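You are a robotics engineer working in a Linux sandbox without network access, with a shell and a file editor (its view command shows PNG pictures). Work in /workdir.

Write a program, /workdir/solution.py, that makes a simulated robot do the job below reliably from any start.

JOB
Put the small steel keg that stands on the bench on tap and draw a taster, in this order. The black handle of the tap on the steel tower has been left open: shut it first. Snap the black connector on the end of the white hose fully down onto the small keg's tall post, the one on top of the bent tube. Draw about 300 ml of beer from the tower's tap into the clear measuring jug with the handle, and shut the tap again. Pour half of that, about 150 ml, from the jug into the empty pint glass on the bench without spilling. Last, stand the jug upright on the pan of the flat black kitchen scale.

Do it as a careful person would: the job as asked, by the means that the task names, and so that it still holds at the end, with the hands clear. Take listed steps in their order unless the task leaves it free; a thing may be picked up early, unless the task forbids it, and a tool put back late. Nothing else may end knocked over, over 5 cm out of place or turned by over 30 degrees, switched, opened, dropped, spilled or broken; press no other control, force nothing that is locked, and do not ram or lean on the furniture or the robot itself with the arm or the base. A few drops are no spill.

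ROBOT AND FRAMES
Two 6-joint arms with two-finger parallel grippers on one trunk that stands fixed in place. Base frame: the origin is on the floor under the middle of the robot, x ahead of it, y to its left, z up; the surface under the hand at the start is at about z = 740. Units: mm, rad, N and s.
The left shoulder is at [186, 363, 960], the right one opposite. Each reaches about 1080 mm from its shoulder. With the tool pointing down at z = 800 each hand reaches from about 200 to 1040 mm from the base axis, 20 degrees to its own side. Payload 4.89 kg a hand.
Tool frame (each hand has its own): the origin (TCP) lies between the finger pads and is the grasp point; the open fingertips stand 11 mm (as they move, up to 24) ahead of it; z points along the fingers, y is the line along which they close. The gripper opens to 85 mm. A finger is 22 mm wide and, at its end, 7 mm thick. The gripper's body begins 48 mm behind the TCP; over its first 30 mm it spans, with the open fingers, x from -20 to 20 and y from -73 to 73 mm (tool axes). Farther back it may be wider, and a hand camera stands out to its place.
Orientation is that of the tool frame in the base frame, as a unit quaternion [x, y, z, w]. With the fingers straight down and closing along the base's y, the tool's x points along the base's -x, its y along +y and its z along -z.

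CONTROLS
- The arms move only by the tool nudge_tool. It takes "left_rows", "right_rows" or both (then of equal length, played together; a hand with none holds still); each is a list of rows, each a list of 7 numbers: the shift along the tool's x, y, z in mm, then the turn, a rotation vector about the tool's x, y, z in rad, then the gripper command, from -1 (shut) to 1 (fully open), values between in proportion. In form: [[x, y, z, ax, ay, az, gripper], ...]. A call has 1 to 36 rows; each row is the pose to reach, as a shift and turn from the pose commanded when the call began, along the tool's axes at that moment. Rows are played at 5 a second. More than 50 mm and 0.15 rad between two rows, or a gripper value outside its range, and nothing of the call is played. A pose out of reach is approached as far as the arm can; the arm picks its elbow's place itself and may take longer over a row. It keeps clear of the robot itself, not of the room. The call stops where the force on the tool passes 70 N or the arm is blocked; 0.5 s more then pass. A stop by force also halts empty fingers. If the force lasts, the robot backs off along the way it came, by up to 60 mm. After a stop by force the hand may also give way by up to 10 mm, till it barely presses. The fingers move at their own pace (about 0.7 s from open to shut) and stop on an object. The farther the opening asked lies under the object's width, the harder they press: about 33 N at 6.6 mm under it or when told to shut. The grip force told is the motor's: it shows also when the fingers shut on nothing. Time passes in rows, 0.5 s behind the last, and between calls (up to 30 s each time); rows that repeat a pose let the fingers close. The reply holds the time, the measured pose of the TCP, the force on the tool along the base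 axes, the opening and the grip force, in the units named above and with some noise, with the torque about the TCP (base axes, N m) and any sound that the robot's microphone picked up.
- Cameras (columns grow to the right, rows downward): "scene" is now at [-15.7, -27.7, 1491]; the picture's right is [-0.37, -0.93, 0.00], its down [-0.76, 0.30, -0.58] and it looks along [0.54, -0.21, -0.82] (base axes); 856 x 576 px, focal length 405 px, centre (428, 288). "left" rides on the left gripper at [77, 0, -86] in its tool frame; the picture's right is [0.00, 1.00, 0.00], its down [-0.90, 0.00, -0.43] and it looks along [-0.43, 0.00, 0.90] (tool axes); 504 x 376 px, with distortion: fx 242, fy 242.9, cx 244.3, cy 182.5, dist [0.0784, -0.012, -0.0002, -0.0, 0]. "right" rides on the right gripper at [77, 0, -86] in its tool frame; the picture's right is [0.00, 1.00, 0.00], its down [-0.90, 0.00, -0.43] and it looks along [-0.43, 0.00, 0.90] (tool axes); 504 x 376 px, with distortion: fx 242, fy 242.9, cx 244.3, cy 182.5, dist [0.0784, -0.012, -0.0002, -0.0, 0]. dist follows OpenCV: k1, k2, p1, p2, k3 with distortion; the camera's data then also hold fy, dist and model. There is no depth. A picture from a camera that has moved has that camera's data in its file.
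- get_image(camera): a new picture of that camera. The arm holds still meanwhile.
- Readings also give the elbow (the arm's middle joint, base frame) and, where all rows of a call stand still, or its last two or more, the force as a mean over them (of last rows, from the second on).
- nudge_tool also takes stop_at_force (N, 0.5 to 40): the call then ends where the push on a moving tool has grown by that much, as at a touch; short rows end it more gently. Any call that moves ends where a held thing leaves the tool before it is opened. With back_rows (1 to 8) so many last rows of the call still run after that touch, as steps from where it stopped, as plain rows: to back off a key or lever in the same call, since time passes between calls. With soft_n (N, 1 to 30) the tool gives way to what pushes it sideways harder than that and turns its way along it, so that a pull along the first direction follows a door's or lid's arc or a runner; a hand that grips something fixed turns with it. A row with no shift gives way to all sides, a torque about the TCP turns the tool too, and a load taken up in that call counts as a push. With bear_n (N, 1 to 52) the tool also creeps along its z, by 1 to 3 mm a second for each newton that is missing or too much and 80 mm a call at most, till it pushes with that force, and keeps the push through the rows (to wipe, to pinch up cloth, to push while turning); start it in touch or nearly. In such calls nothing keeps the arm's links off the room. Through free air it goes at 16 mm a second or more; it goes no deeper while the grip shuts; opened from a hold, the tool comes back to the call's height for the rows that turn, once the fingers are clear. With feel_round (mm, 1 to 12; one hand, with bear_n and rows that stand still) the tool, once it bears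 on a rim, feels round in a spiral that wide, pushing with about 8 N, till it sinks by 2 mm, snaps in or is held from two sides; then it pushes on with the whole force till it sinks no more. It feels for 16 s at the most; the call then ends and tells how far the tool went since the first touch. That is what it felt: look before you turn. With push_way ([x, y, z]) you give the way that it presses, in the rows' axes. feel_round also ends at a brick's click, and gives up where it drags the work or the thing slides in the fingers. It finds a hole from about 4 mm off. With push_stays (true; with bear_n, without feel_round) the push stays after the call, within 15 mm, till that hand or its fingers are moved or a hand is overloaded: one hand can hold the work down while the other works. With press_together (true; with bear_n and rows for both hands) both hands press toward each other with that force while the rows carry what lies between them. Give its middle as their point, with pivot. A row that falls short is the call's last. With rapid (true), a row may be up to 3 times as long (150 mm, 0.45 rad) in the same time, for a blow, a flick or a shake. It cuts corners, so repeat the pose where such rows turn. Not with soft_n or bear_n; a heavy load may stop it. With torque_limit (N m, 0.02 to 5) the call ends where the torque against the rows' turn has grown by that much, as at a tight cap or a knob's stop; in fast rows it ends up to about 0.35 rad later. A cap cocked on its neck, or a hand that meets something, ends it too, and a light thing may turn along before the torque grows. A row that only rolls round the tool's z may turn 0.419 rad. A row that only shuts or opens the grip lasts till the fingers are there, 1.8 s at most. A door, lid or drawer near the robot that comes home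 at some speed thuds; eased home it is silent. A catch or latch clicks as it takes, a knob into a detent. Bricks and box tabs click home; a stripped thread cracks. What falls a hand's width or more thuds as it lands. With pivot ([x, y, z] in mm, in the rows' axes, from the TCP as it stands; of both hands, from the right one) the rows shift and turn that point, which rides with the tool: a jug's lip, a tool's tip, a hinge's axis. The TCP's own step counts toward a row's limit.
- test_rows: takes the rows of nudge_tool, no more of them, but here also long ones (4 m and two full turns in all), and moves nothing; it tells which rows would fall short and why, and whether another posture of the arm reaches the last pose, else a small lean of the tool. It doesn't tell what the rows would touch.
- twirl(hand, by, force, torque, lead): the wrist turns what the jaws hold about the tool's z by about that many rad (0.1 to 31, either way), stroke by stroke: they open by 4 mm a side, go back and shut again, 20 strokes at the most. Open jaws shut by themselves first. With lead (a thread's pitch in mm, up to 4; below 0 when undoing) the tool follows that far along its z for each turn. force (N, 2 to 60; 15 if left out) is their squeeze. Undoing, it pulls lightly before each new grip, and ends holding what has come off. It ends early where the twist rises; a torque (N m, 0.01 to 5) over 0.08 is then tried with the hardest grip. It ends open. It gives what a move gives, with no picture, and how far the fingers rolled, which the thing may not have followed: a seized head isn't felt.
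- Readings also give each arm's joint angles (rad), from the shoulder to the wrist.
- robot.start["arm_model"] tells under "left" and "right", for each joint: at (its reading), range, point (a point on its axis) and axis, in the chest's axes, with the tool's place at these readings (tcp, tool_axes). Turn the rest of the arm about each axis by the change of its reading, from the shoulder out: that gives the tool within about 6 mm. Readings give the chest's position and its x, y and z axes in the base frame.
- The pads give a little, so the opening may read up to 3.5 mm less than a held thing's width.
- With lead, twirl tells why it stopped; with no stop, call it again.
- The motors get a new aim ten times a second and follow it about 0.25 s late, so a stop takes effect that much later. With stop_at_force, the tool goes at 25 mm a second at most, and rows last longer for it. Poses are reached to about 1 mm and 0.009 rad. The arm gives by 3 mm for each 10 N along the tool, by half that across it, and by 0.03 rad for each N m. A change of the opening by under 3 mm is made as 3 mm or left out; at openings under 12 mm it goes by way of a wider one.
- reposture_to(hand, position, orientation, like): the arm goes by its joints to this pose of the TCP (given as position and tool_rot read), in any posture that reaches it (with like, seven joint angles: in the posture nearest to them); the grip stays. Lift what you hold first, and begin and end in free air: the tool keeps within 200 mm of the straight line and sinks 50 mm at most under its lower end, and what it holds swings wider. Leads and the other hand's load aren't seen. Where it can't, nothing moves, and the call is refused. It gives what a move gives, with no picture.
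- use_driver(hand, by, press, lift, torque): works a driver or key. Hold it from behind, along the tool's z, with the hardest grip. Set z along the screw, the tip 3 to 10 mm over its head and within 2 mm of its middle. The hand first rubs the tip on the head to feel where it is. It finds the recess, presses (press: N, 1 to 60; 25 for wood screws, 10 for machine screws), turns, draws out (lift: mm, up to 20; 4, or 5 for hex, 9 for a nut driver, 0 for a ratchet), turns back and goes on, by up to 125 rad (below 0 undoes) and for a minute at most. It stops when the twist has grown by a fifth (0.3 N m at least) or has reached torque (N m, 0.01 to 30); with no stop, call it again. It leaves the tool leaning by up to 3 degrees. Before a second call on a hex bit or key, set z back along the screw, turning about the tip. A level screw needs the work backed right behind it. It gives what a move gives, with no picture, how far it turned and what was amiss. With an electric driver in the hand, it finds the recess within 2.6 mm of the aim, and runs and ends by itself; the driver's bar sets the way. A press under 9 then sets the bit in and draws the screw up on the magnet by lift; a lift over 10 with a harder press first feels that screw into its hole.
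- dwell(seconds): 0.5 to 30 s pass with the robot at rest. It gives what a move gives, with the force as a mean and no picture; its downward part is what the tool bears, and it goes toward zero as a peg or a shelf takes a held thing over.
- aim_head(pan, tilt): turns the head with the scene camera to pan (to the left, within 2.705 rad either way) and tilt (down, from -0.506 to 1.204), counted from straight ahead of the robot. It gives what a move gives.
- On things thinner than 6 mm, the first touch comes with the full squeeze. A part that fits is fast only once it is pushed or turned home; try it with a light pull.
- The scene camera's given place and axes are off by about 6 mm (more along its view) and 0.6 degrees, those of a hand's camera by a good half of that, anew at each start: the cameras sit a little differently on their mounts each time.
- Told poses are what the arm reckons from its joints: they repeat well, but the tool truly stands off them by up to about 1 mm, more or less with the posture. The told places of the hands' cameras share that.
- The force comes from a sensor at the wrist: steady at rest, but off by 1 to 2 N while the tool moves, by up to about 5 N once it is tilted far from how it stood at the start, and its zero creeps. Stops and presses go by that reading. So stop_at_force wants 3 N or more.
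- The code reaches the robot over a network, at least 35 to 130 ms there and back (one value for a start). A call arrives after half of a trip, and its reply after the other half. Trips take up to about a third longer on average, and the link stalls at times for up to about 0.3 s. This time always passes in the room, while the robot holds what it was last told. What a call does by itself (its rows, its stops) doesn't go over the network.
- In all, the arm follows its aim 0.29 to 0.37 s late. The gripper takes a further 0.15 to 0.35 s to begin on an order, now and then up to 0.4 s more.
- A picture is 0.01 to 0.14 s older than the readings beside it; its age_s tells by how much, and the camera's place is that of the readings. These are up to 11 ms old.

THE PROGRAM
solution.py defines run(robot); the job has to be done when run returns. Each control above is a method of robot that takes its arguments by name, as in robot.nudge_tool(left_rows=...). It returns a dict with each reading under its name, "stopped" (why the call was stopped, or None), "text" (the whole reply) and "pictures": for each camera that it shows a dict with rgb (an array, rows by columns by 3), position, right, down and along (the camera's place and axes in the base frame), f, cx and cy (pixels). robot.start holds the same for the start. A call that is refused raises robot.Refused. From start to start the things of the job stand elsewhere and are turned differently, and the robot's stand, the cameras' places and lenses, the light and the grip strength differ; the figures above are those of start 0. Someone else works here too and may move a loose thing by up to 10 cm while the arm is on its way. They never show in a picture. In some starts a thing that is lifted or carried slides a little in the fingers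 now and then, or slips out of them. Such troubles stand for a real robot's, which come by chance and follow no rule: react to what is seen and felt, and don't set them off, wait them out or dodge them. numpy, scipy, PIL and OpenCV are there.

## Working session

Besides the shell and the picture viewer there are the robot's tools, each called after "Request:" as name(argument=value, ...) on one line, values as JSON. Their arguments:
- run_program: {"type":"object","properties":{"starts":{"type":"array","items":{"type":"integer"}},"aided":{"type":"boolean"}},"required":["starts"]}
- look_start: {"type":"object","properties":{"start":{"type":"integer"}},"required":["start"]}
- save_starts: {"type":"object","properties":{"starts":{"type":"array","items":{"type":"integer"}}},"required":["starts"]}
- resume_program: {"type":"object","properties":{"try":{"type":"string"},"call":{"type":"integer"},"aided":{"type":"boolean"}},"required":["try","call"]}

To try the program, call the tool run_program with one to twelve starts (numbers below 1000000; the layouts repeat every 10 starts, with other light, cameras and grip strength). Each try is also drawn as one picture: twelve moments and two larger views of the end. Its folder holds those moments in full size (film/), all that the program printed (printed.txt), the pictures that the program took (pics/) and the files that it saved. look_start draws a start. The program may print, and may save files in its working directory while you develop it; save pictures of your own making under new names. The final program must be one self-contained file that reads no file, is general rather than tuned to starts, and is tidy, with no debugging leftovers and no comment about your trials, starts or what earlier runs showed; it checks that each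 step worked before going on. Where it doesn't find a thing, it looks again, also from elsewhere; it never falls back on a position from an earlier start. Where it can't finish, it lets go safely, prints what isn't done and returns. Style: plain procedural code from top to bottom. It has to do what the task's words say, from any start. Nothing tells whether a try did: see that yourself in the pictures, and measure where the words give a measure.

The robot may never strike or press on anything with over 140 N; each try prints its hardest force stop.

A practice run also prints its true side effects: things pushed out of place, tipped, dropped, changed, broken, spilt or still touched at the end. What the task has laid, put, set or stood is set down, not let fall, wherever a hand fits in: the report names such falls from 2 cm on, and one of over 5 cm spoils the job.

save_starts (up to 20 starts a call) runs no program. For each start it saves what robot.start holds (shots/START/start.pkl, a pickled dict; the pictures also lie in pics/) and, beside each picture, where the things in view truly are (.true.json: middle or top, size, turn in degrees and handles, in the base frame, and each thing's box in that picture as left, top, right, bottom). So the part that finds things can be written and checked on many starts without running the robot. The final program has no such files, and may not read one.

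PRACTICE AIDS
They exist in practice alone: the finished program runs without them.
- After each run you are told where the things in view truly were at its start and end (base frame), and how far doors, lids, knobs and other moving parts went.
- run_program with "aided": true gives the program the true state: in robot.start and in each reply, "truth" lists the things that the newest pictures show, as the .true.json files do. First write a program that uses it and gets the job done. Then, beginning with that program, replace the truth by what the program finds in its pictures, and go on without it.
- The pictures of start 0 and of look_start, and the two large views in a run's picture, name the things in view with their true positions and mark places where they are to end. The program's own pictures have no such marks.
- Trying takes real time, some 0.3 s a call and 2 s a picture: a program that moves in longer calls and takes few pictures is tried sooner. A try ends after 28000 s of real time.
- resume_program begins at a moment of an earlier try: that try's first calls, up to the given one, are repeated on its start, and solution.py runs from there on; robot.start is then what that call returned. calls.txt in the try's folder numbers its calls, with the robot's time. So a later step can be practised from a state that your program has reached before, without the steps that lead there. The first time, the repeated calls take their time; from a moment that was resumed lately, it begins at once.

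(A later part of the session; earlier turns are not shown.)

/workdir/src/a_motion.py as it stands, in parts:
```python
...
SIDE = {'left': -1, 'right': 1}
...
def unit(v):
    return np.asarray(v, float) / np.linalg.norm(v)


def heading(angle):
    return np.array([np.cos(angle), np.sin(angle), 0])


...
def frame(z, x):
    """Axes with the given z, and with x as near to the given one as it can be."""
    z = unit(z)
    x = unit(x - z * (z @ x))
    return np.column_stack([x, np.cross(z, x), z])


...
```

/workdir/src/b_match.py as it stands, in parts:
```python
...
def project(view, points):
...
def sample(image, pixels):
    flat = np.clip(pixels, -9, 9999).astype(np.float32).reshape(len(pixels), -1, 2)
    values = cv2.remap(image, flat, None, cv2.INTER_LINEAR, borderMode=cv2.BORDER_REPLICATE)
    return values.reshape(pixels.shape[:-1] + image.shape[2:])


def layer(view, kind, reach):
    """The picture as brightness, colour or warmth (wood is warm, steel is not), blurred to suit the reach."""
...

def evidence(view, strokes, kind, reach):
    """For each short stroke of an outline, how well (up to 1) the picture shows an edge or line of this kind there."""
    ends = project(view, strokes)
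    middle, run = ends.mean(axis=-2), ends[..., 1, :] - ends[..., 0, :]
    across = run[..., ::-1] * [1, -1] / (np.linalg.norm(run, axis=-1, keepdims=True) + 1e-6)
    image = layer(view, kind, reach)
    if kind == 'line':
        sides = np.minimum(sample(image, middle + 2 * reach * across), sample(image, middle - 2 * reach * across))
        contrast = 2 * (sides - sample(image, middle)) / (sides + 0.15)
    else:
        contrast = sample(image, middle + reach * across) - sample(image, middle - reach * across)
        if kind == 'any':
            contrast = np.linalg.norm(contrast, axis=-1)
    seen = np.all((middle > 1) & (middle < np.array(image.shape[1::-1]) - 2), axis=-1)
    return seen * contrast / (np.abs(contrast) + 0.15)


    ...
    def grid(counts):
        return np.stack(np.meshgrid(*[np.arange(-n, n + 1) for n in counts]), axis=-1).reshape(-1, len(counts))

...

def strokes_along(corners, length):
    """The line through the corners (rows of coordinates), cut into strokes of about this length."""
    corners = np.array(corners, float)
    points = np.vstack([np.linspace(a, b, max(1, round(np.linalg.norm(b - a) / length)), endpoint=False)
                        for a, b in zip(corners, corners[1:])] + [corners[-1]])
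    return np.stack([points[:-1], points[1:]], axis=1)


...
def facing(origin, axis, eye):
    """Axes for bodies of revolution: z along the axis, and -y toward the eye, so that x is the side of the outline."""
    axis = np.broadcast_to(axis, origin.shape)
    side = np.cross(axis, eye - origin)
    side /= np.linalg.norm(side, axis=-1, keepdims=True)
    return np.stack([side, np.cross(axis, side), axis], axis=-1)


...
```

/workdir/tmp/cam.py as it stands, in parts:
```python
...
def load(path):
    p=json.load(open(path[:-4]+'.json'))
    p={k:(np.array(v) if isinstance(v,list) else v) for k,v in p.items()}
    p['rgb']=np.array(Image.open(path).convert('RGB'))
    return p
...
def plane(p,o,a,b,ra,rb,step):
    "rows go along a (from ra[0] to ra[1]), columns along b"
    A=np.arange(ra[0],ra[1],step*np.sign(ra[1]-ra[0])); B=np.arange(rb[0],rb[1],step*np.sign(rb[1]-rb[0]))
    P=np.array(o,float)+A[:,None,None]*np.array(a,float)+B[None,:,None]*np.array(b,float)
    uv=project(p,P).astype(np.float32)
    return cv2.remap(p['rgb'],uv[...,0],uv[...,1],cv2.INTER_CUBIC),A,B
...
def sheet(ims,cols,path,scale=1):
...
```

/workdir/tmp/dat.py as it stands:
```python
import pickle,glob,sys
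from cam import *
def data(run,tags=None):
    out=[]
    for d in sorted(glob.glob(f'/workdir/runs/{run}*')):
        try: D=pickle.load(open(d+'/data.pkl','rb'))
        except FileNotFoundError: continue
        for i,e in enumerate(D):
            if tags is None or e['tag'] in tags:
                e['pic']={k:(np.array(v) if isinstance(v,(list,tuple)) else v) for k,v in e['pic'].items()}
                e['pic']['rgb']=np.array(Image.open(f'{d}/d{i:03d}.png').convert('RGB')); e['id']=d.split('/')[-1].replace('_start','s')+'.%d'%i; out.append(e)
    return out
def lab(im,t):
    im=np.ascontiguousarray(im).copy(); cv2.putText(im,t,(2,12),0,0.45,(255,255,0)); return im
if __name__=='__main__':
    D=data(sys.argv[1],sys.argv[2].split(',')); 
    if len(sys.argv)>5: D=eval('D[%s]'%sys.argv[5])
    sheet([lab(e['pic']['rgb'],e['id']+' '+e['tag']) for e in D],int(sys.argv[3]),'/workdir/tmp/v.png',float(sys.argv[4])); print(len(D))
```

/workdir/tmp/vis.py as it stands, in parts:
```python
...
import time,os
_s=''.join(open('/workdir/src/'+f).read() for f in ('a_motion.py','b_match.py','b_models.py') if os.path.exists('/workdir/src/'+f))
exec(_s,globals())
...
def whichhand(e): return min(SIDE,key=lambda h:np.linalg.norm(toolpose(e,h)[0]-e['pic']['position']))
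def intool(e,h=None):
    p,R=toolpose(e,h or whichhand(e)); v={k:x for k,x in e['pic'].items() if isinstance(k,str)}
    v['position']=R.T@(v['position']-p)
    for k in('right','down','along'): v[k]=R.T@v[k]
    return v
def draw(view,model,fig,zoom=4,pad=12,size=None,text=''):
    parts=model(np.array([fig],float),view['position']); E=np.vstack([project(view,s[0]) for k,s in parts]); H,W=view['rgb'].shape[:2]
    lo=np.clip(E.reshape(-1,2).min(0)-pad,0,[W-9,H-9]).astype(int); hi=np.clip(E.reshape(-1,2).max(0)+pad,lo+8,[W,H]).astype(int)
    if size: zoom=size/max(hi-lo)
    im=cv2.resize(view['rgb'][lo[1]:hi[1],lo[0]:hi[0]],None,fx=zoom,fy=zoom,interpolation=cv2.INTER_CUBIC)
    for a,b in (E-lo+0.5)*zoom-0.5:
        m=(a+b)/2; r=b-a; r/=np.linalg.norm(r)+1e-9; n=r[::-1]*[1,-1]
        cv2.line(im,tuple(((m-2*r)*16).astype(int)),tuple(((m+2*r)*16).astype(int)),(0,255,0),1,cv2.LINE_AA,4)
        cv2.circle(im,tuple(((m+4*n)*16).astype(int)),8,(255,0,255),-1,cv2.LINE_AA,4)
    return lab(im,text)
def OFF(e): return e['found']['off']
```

View /workdir/tmp/v.png

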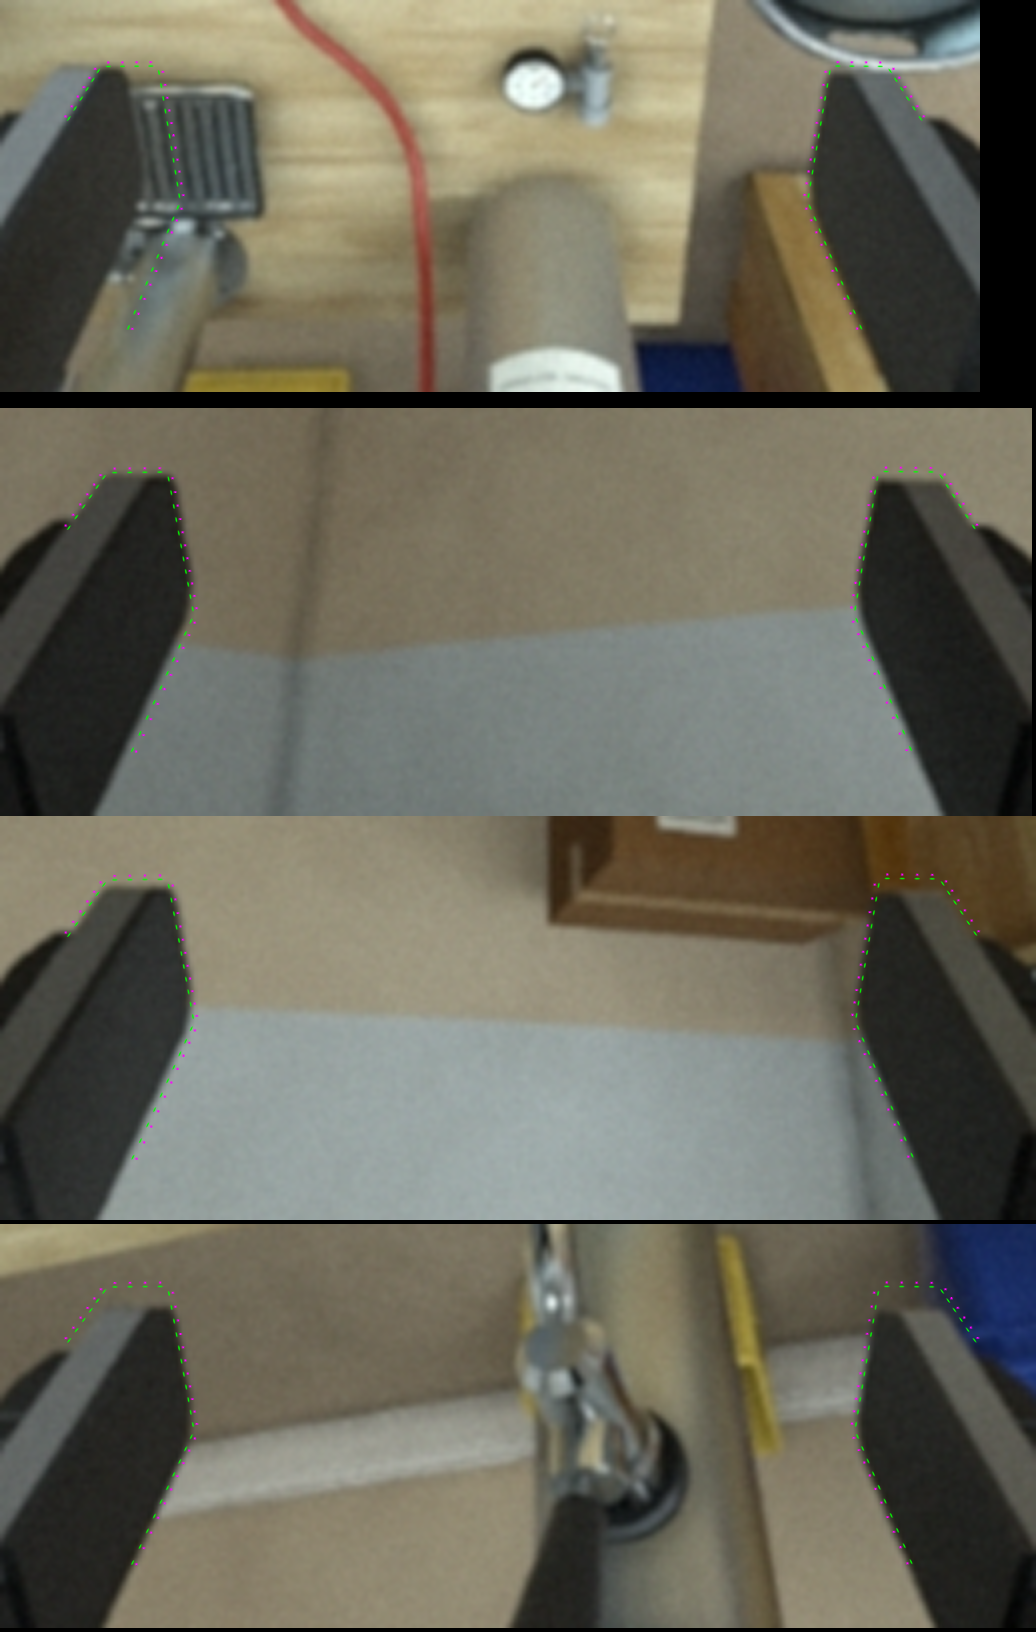

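```bash
cd /workdir/src; python3 - <<'EOF'
s=open('b_match.py').read()
old=s[s.index("def evidence("):s.index("def strokes_along")]
new='''def seen_as(view, strokes):
    """Where the strokes lie in the picture, and the way across each of them, out of the body."""
    ends = project(view, strokes)
    run = ends[..., 1, :] - ends[..., 0, :]
    return ends.mean(axis=-2), run[..., ::-1] * [-1, 1] / (np.linalg.norm(run, axis=-1, keepdims=True) + 1e-6)


def evidence(view, middle, across, kind, reach):
    """How well (up to 1) the picture shows a thin dark line there, or the edge of a dark, a steel or any body."""
    image = layer(view, kind, reach)
    if kind == 'line':
        sides = np.minimum(sample(image, middle + 2 * reach * across), sample(image, middle - 2 * reach * across))
        contrast = 2 * (sides - sample(image, middle)) / (sides + 0.15)
    else:
        contrast = sample(image, middle + reach * across) - sample(image, middle - reach * across)
        if kind == 'any':
            contrast = np.linalg.norm(contrast, axis=-1)
    inside = np.all((middle > 1) & (middle < np.array(image.shape[1::-1]) - 2), axis=-1)
    return inside * contrast / (np.abs(contrast) + 0.15)


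def score(views, model, figures, reach):
    return np.mean([np.hstack([evidence(view, *seen_as(view, strokes), kind, reach)
                               for kind, strokes in model(figures, view['position'])]).mean(axis=1)
                    for view in views], axis=0)


def refine(views, model, figures, steps, reach):
    """Draws each stroke to the best edge near it by robust least squares. A step is the doubt about a figure."""
    guess = figures
    for span in (2 * reach, 1.5 * reach, 2.5, 2, 1.5, 1.5):
        shifts, trials = np.linspace(-span, span, 21), figures + np.vstack([0 * steps, np.diag(steps / 10)])
        slopes, misses, trust = [], [], []
        for view in views:
            for kind, strokes in model(trials, view['position']):
                middle, across = seen_as(view, strokes)
                strength = evidence(view, middle[0] + shifts[:, None, None] * across[0], across[0], kind, max(1, span / 3))
                peak = np.maximum(strength - 0.9 * strength.max(axis=0), 0) + 1e-9
                misses.append(shifts @ peak / peak.sum(axis=0))
                trust.append(np.maximum(strength.max(axis=0), 0) ** 2 * (strength.argmax(axis=0) % 20 > 0))
                slopes.append(10 * ((middle[1:] - middle[0]) * across[0]).sum(axis=-1).T)
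        slopes, misses, trust, change = np.vstack(slopes), np.hstack(misses), np.hstack(trust), 0 * steps
        for _ in range(4):
            weighed = slopes.T * trust / (1 + (3 * (misses - slopes @ change) / span) ** 2)
            change = np.linalg.solve(weighed @ slopes + 0.05 * np.eye(len(steps)),
                                     weighed @ misses + 0.05 * (guess - figures) / (steps + 1e-9))
        figures = figures + change * steps
    return figures


def match(views, model, guess, spans, steps, reach=2.0, rivals=5):
    """The figures of the model, within the spans round the guess, that fit the views best, and how well they fit."""
    steps = np.array(steps, float)
    counts = np.round(np.array(spans) / (steps + 1e-9))
    cells = np.stack(np.meshgrid(*[np.arange(-n, n + 1) for n in counts]), axis=-1).reshape(-1, len(steps))
    scores = np.hstack([score(views, model, guess + some * steps, reach)
                        for some in np.array_split(cells, len(cells) // 2000 + 1)])
    fits = []
    while len(fits) < rivals and scores.max() > -1:
        cell = cells[scores.argmax()]
        scores[np.abs(cells - cell).max(axis=1) <= 2] = -1
        fits.append(refine(views, model, guess + cell * steps, steps, reach))
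    scores = score(views, model, np.array(fits), 1.0)
    return fits[scores.argmax()], scores.max()


'''
s=s.replace(old,new)
open('b_match.py','w').write(s)
s=open('../tmp/vis.py').read()
s=s.replace("n=r[::-1]*[1,-1]","n=r[::-1]*[-1,1]")
s+='''
def joint_fit(sets,model,shape,sdoubt,own,odoubt,rounds=4,reach=2):
    "alternate: shape figures (first) shared by all sets, own figures per set"
    own=[np.array(o,float) for o in own]; shape=np.array(shape,float); n=len(shape)
    for r in range(rounds):
        own=[refine(vs,lambda f,eye:model(np.hstack([np.tile(shape,(len(f),1)),f]),eye),o,np.array(odoubt,float),reach) for vs,o in zip(sets,own)]
        look={v['position'].tobytes():i for i,vs in enumerate(sets) for v in vs}; m=len(own[0])
        def big(f,eye):
            i=look[eye.tobytes()]; return model(np.hstack([f[:,:n],f[:,n+i*m:n+i*m+m]]),eye)
        f=refine([v for vs in sets for v in vs],big,np.hstack([shape]+own),np.hstack([sdoubt]+[odoubt]*len(own)).astype(float),reach)
        shape=f[:n]; own=list(f[n:].reshape(-1,m))
    return shape,np.array(own)
def runs(D): return sorted({e['id'].split('.')[0] for e in D})
def of(D,run): return [e for e in D if e['id'].startswith(run+'.')]
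'''
open('../tmp/vis.py','w').write(s)
EOF
cd ../tmp; python3 - <<'EOF'
from vis import *
D=data('021_start67')
for e in D[:13]:
    h=whichhand(e); v=intool(e); print(e['tag'],e['r']['time_s'],h,v['position'],v['along']*100,v['right']*100,e['r'][h+'_tool_rot'],e['pic']['position'],e['pic']['along'].tolist())
EOF
cat /workdir/runs/021_start67/calls.txt | head -20 | cut -c1-150
```

```text
overview 7.7 right [ 340.5  421.7 -161.4] [-57.9   -5.82  81.32] [ 10.  -99.5   0. ] [0.0, 1.0, 0.0, 0.0] [ -10.3   -7.6 1491.6] [0.579, -0.0582, -0.8132]
parkL 7.7 left [ 75.1   0.1 -86.6] [-42.95   0.18  90.3 ] [  0.1  100.    -0.16] [0.0, 1.0, 0.0, 0.0] [ 254.5  429.7 1416.5] [0.4295, 0.0018, -0.903]
parkR 7.7 right [ 77.   -1.8 -86. ] [-42.99   0.24  90.28] [  0.06 100.    -0.23] [0.0, 1.0, 0.0, 0.0] [ 253.2 -431.1 1416.2] [0.4299, 0.0024, -0.9028]
tap 12.0 left [ 75.92   1.19 -86.27] [-42.94   0.12  90.31] [ 0.05 99.99 -0.11] [0.28, 0.904, -0.095, 0.308] [ 688.2  262.  1197.7] [0.7363, -0.5024, -0.4533]
tap 14.8 left [ 75.06  -0.47 -85.76] [-42.98   0.25  90.29] [ 0.07 99.99 -0.25] [-0.117, 0.939, 0.039, 0.32] [ 660.3  101.7 1198.4] [0.8641, 0.22, -0.4527]
tray 17.3 left [ 75.05   0.4  -86.31] [-42.79   0.09  90.38] [  0.09 100.    -0.07] [0.149, 0.976, -0.024, 0.155] [ 640.   206.8 1147.9] [0.6558, -0.2046, -0.7267]
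tapangle 19.8 left [ 75.47   0.53 -86.11] [-42.88   0.35  90.34] [  0.04 100.    -0.38] [0.28, 0.904, -0.094, 0.309] [ 720.   253.1 1234.7] [0.7388, -0.4992, -0.4527]
tapangle 38.8 left [ 75.6    0.62 -85.8 ] [-42.95   0.34  90.32] [  0.01 100.    -0.37] [0.278, 0.904, -0.096, 0.311] [ 720.8  253.2 1233.6] [0.7414, -0.5001, -0.4476]
postfar 46.7 right [ 78.02  -0.38 -87.2 ] [-43.23  -0.01  90.17] [ -0.15 100.    -0.06] [-0.426, 0.778, 0.22, 0.406] [ 404.3 -264.5 1288.3] [0.5336, 0.8299, -0.163]
postfar 49.5 right [ 77.88   0.68 -87.38] [-43.34   0.13  90.12] [  0.17 100.    -0.05] [0.721, -0.516, -0.377, -0.269] [ 599.4 -287.8 1288.1] [-0.3204, 0.9338, -0.1591]
post 56.5 right [ 77.06  -1.11 -86.95] [-42.8   -0.08  90.37] [  0.1  100.     0.15] [0.207, 0.683, 0.387, -0.584] [ 574.  -249.6 1270.3] [-0.4772, 0.768, -0.4269]
post 58.1 right [ 77.01  -1.4  -87.13] [-42.9    0.09  90.34] [  0.18 100.    -0.02] [0.206, 0.683, 0.386, -0.584] [ 636.2 -196.8 1294.8] [-0.4773, 0.7677, -0.4277]
post 59.5 right [ 76.64  -0.83 -87.6 ] [-42.81  -0.18  90.37] [  0.1  100.     0.25] [0.207, 0.683, 0.388, -0.584] [ 590.3 -190.1 1295. ] [-0.4768, 0.7686, -0.4264]
1 2.8 s nudge_tool
2 5.5 s nudge_tool
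3 6.7 s aim_head
4 7.7 s dwell
5 7.8 s get_image
6 7.9 s get_image
7 8.0 s get_image
8 8.1 s get_image
9 12.0 s nudge_tool
10 12.1 s get_image
11 14.8 s nudge_tool
12 14.9 s get_image
13 17.3 s nudge_tool
14 17.4 s get_image
15 19.8 s nudge_tool
16 19.8 s get_image
17 23.0 s nudge_tool
18 24.2 s nudge_tool
19 28.1 s nudge_tool
20 30.4 s nudge_tool
```

```bash
cd /workdir/tmp; python3 - <<'EOF'
s=open('vis.py').read()
s+='''
_park={}
def mounted(e):
    "the picture in the tool frame, by the mount measured at rest"
    run=e['id'].split('.')[0]; h=whichhand(e)
    if (run,h) not in _park: _park[run,h]=intool(data(run.replace('s','_start'),['parkL' if h=='left' else 'parkR'])[0],h)
    v={k:x for k,x in e['pic'].items() if isinstance(k,str)}
    for k in('position','right','down','along'): v[k]=_park[run,h][k].copy()
    v['position']+=np.random.normal(0,1e-6,3)
    return v
'''
open('vis.py','w').write(s)
s=open('dat.py').read()
s=s.replace("for d in sorted(glob.glob(f'/workdir/runs/{run}*')):","for d in sorted(glob.glob(f'/workdir/runs/{run}'+('' if 'start' in run else '*'))):")
open('dat.py','w').write(s)
EOF
cat > f1.py <<'EOF'
from vis import *
def fing(f,eye):
    # f: tipz, halfwidth, inner y, thickness, dx,dy,dz
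    base=strokes_along([(-1,0,-14),(-1,0,0)],2),strokes_along([(-1,0,0),(1,0,0)],0.2),strokes_along([(1,0,0),(1,1,0)],0.25),strokes_along([(1,1,0),(1,1,-10)],2)
    one=np.vstack(base)[None]*np.stack([f[:,1],f[:,3],1+0*f[:,0]],1)[:,None,None]+np.stack([0*f[:,0],f[:,2],f[:,0]],1)[:,None,None]
    both=np.concatenate([one,one[:,:,::-1]*[1,-1,1]],1)[:,:,::-1]
    return [('dark',both+f[:,None,None,4:7])]
D=data('02',['parkL','parkR','tap','postfar','tray','post'])
sets=[];own=[];names=[]
shape=np.array([9,10,42.5,7])
for run in runs(D):
    for h in SIDE:
        vs=[mounted(e) for e in of(D,run) if whichhand(e)==h]; sets.append(vs); names.append(run+h)
        m=lambda f,eye: fing(np.hstack([np.tile(shape,(len(f),1)),f]),eye)
        o,s=match(vs,m,[0,0,0],[12,9,12],[1.5,1.5,1.5]); own.append(o)
print(np.mean(own,0),s)
shape,own=joint_fit(sets,fing,shape,[0,1,0,1],own,[1.5]*3,3)
print(shape,own.mean(0),own.std(0))
m=lambda f,eye: fing(np.hstack([np.tile(shape,(len(f),1)),f]),eye)
for n,vs,o in zip(names,sets,own): print(n,o,score(vs,m,o[None],1.0),*[match([v],m,[0,0,0],[12,9,12],[1.5,1.5,1.5])[0]-o for v in vs[:4]])
sheet([draw(sets[i][1],m,own[i],4,10) for i in (0,7,14)],1,'v.png')
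EOF
time python3 f1.py
```

```text
[ 0.28 -0.87  0.89] 0.4285678
[ 9.    9.63 42.5   8.23] [ 0.09 -0.86  1.06] [2.99 2.1  3.  ]
020s3left [-0.14 -2.82  4.68] [0.53] [-0.05  0.04 -0.  ] [-0.11 -0.03 -0.16] [0.14 0.   0.11] [-0.11  0.01 -0.01]
020s3right [-1.18  3.24 -3.52] [0.42] [-0.    0.03  0.02] [-0.09  0.1   0.15] [-0.12 -0.03  0.02] [-4.64  2.38 -5.42]
020s5left [-2.97  3.64 -1.26] [0.54] [ 0.08 -0.03 -0.13] [-0.01  0.01  0.01] [-0.02 -0.   -0.01] [ 0.03 -0.01  0.05]
020s5right [-3.11 -0.43  2.4 ] [0.44] [ 0.06 -0.02 -0.05] [0.01 0.05 0.04] [-0.02  0.   -0.08] [-4.38  2.38  5.6 ]
021s10left [-4.94 -2.24  5.89] [0.53] [-0.21  0.08  0.05] [-0.02 -0.01 -0.04] [ 0.11 -0.02  0.11] [ 0.03  0.01 -0.02]
021s10right [ 2.66 -0.12  1.04] [0.45] [0.16 0.03 0.23] [0.01 0.05 0.09] [0.11 0.03 0.19] [-4.28  1.98  4.42]
021s21left [ 5.48 -3.55  1.88] [0.54] [-3.58  2.4   5.81] [ 0.06 -0.    0.  ] [-0.01 -0.01 -0.08] [-0.13  0.02  0.01]
021s21right [ 0.86 -2.38  2.24] [0.42] [ 0.1  -0.03  0.07] [-0.1   0.02  0.1 ] [-0.06 -0.04  0.06] [-4.26  2.15  5.24]
021s32left [ 2.31  1.58 -1.15] [0.5] [-0.24 -0.14 -0.7 ] [-0.2  -0.05 -0.22] [ 0.03 -0.08  0.28] [ 0.04  0.03 -0.01]
021s32right [ 0.99 -0.52 -1.31] [0.43] [ 0.03 -0.02  0.12] [-0.04  0.03  0.08] [ 0.05 -0.   -0.04] [-4.07  2.2   4.95]
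021s44left [ 3.   -2.28  1.67] [0.51] [-0.11 -0.13 -0.58] [-0.12 -0.02 -0.23] [0.15 0.02 0.24] [-0.    0.03  0.08]
021s44right [ 5.56  1.5  -5.53] [0.41] [ 0.04 -0.01  0.01] [0.01 0.04 0.02] [ 0.02 -0.   -0.  ] [-4.13  2.33  4.7 ]
021s56left [ 0.24 -3.04  6.87] [0.55] [-3.63  2.14  5.6 ] [ 0.03  0.   -0.01] [-0.07 -0.01 -0.03] [-0.14  0.01  0.01]
021s56right [1.8  0.44 3.13] [0.44] [ 0.03 -0.03 -0.06] [-0.01  0.03  0.03] [-0.05 -0.01 -0.02] [-4.24  2.1   5.09]
021s67left [-4.67 -1.49  2.27] [0.51] [-0.03 -0.05 -0.22] [-0.16 -0.02 -0.09] [0.15 0.02 0.1 ] [0.11 0.   0.  ]
021s67right [-0.61 -0.68 -0.75] [0.43] [-0.07 -0.   -0.1 ] [0.02 0.07 0.06] [-0.    0.01 -0.08] [-4.43  2.47  5.68]
021s78left [-3.68 -0.19 -0.73] [0.52] [-0.21  0.1   0.2 ] [ 0.    0.01 -0.  ] [-0.02 -0.02  0.07] [ 0.05 -0.    0.  ]
021s78right [ 1.3  -2.46  3.08] [0.46] [0.   0.05 0.27] [-0.13  0.07  0.16] [0.06 0.03 0.27] [-4.18  1.91  4.81]
021s89left [-2.66 -1.28 -1.86] [0.55] [0.01 0.01 0.02] [ 0.03 -0.   -0.01] [-0.03 -0.02  0.01] [-0.06  0.    0.01]
021s89right [ 1.56 -4.2   2.06] [0.44] [-0.04 -0.03 -0.12] [ 0.03  0.02 -0.02] [-0.06 -0.01 -0.1 ] [-4.21  2.17  5.56]
real	0m25.192s
user	0m25.107s
sys	0m1.793s
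```

View /workdir/tmp/v.png

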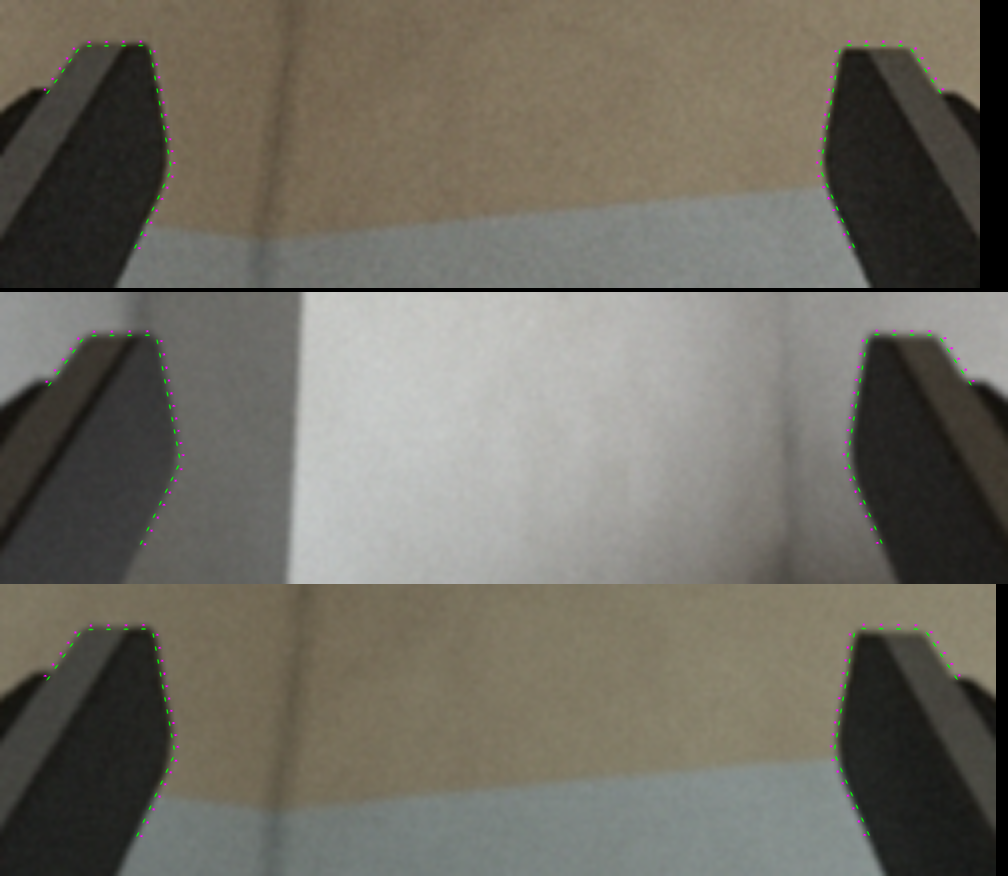

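```bash
cd /workdir/src; cat > b_models.py <<'EOF'
# ---------------------------------------------------------------- the outlines of the things

def fingers_model(figures, eye):
    """The tips of the open fingers in the tool's frame. Figures: their shift."""
    one = strokes_along([(9.6, 50.7, 0), (9.6, 50.7, 10), (9.6, 42.5, 10), (-9.6, 42.5, 10), (-9.6, 42.5, -4)], 2)
    return [('dark', np.vstack([one, one[:, ::-1] * [1, -1, 1]]) + figures[:, None, None])]


EOF
cd ../tmp; cat >> vis.py <<'EOF'
_fix=pickle.load(open('/workdir/tmp/fix.pkl','rb')) if os.path.exists('/workdir/tmp/fix.pkl') else {}
def fixof(e):
    run=e['id'].split('.')[0]; h=whichhand(e)
    if (run,h) not in _fix:
        D=[x for x in data(run.replace('s','_start'),['parkL','parkR','tap','postfar','tray']) if whichhand(x)==h]
        _fix[run,h]=match([mounted(x) for x in D],fingers_model,[0,0,0],[12,9,12],[1.5]*3)[0]; pickle.dump(_fix,open('/workdir/tmp/fix.pkl','wb'))
    return _fix[run,h]
def V(e):
    "corrected view in the base frame"
    v={k:x for k,x in e['pic'].items() if isinstance(k,str)}
    if 'dist' in v:
        m=mounted(e); o=fixof(e); v['position']=v['position']-sum(v[k]*(m[k]@o) for k in('right','down','along'))
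    return v
def VT(e):
    v=mounted(e); v['position']=v['position']-fixof(e); return v
def side_on(v,o,axis,hr,w,step,g=5):
    F=facing(np.array([o],float),axis,v['position'])[0]
    im,A,B=plane(v,o,F[:,2],F[:,0],hr,(-w,w) if np.isscalar(w) else w,step); return grid(im,A,B,g) if g else im
EOF
python3 - <<'EOF'
from vis import *
u=unit([-0.23,-0.17,0.96]); ims=[]
for e in data('021_start78',['post','postfar'])+data('020_start3',['post','postfar']):
    tip=np.array([483.7,-67.7,1180])+30.8*u+OFF(e); ims.append(side_on(V(e),tip,u,(10,-60),20,0.14,10))
sheet(ims,5,'v.png')
EOF
```

```text
(no output)
```

View /workdir/tmp/v.png

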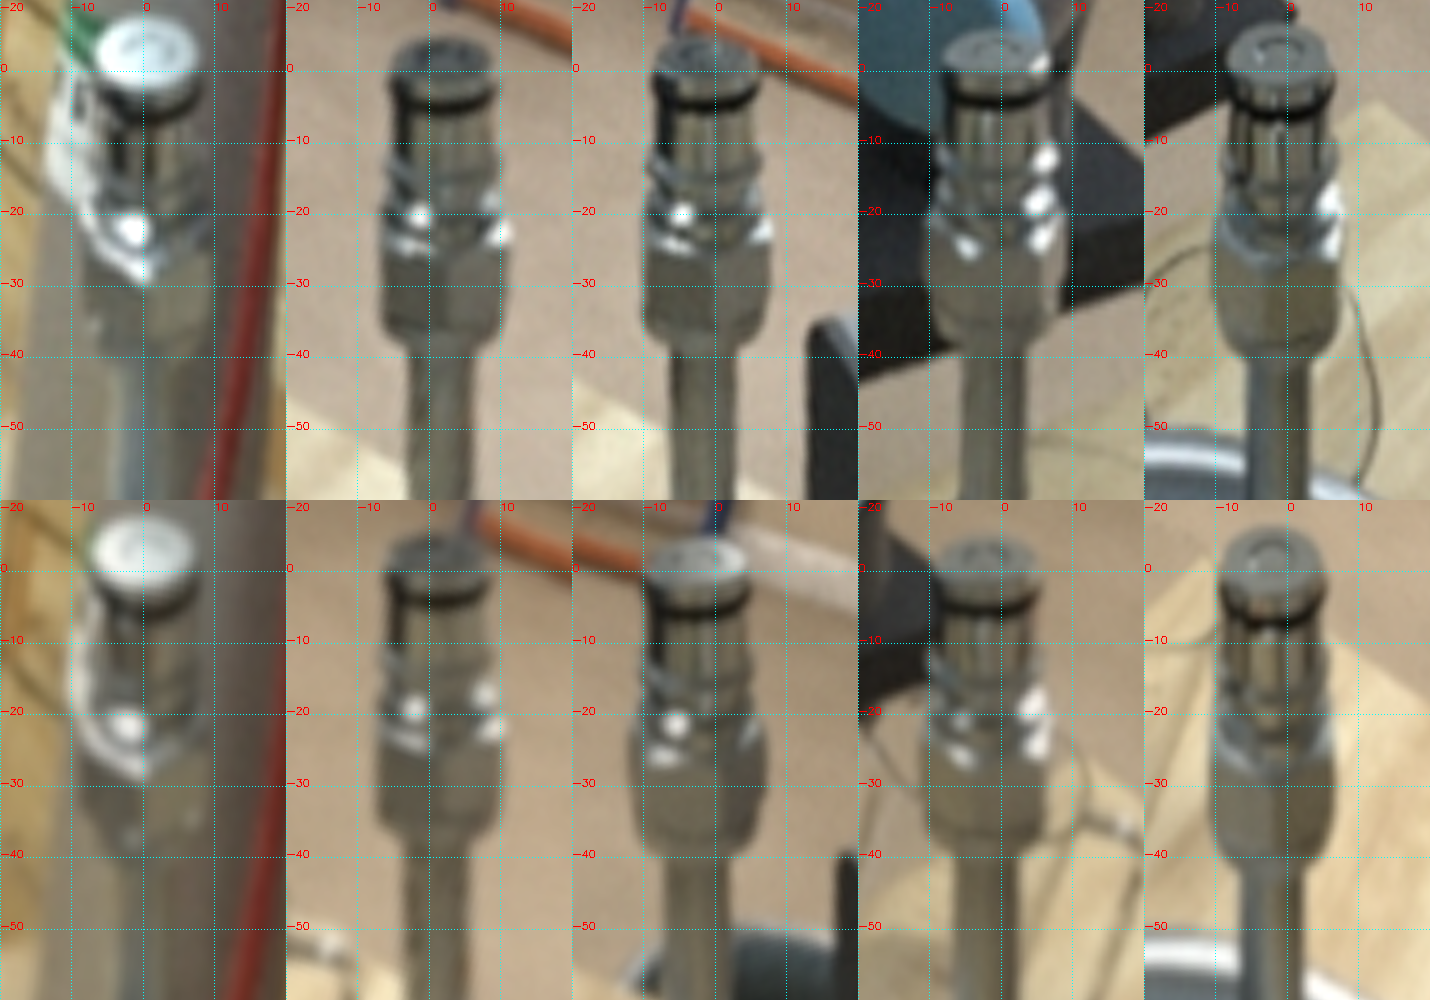

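```bash
cd /workdir/tmp; python3 - <<'EOF'
from vis import *
D=data('021_start78'); o=OFF(D[0]); ims=[]
ims.append(side_on(V(D[0]),np.array([508,-45,740.])+o,Z,(480,-140),160,1.2,40))
ims.append(side_on(V(D[0]),np.array([895,150,740.])+o,Z,(480,-140),160,1.2,40))
ims.append(side_on(V(D[3]),np.array([895,150,740.])+o,Z,(400,90),80,0.6,20))
P=np.array([820,150,1023.])+o
ims.append(side_on(V(D[7]),P,Z,(130,-100),50,0.45,20))
a=np.radians(32); ims.append(side_on(V(D[3]),P,np.array([-np.sin(a),0,np.cos(a)]),(150,-80),50,0.45,20))
S=np.zeros((520,sum(i.shape[1] for i in ims),3),np.uint8); x=0
for i in ims: S[:i.shape[0],x:x+i.shape[1]]=i[:520]; x+=i.shape[1]
ims2=[]
im,A,B=plane(V(D[5]),o+[0,0,758],X,Y,(950,680),(250,50),0.55); ims2.append(grid(im,A,B,20))
for k in (14,15):
    im,A,B=plane(V(D[k]),o+[0,0,752.5],X,Y,(335,415),(-310,-230),0.165); ims2.append(grid(im,A,B,10))
S2=np.zeros((500,S.shape[1]+100,3),np.uint8); x=0
for i in ims2: S2[:i.shape[0],x:x+i.shape[1]]=i[:500]; x+=i.shape[1]
sheet([S,S2],1,'v.png')
EOF
```

```text
(no output)
```

View /workdir/tmp/v.png

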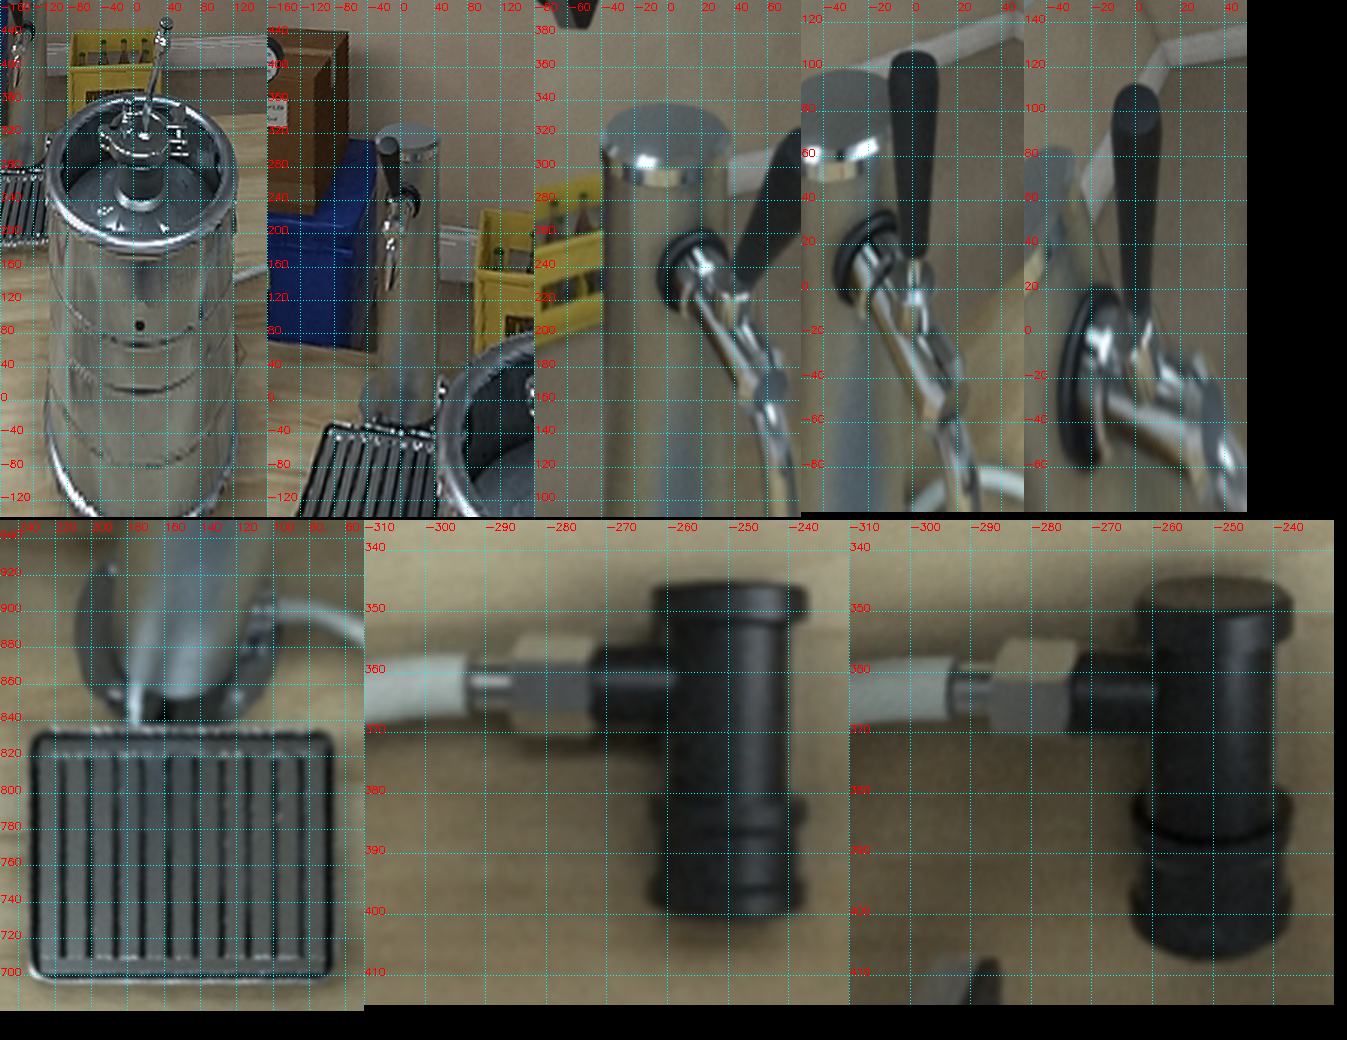

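```bash
cd /workdir/tmp; python3 - <<'EOF'
from vis import *
ims=[]
def jugtrue(e):
    t=e['truth'].get('measuring jug'); a=np.radians(t['yaw']); return np.array(t['centre'][:2]+[t['foot_top_z'][0]],float)-15.5*heading(a),a
for r in ('021_start78','021_start56'):
    for e in data(r,['jug','jugnear'])[:5:][:5]:
        f,a=jugtrue(e); im,A,B=plane(V(e),f+145*Z,heading(a),heading(a-np.pi/2),(115,-85),(-75,75),0.55); ims.append(lab(grid(im,A,B,50),e['id']+e['tag']))
sheet(ims,5,'v.png')
ims=[lab(e['pic']['rgb'],e['id']) for e in data('021_start44',['jughand'])[3:9]]
sheet(ims,3,'v2.png')
EOF
```

```text
(no output)
```

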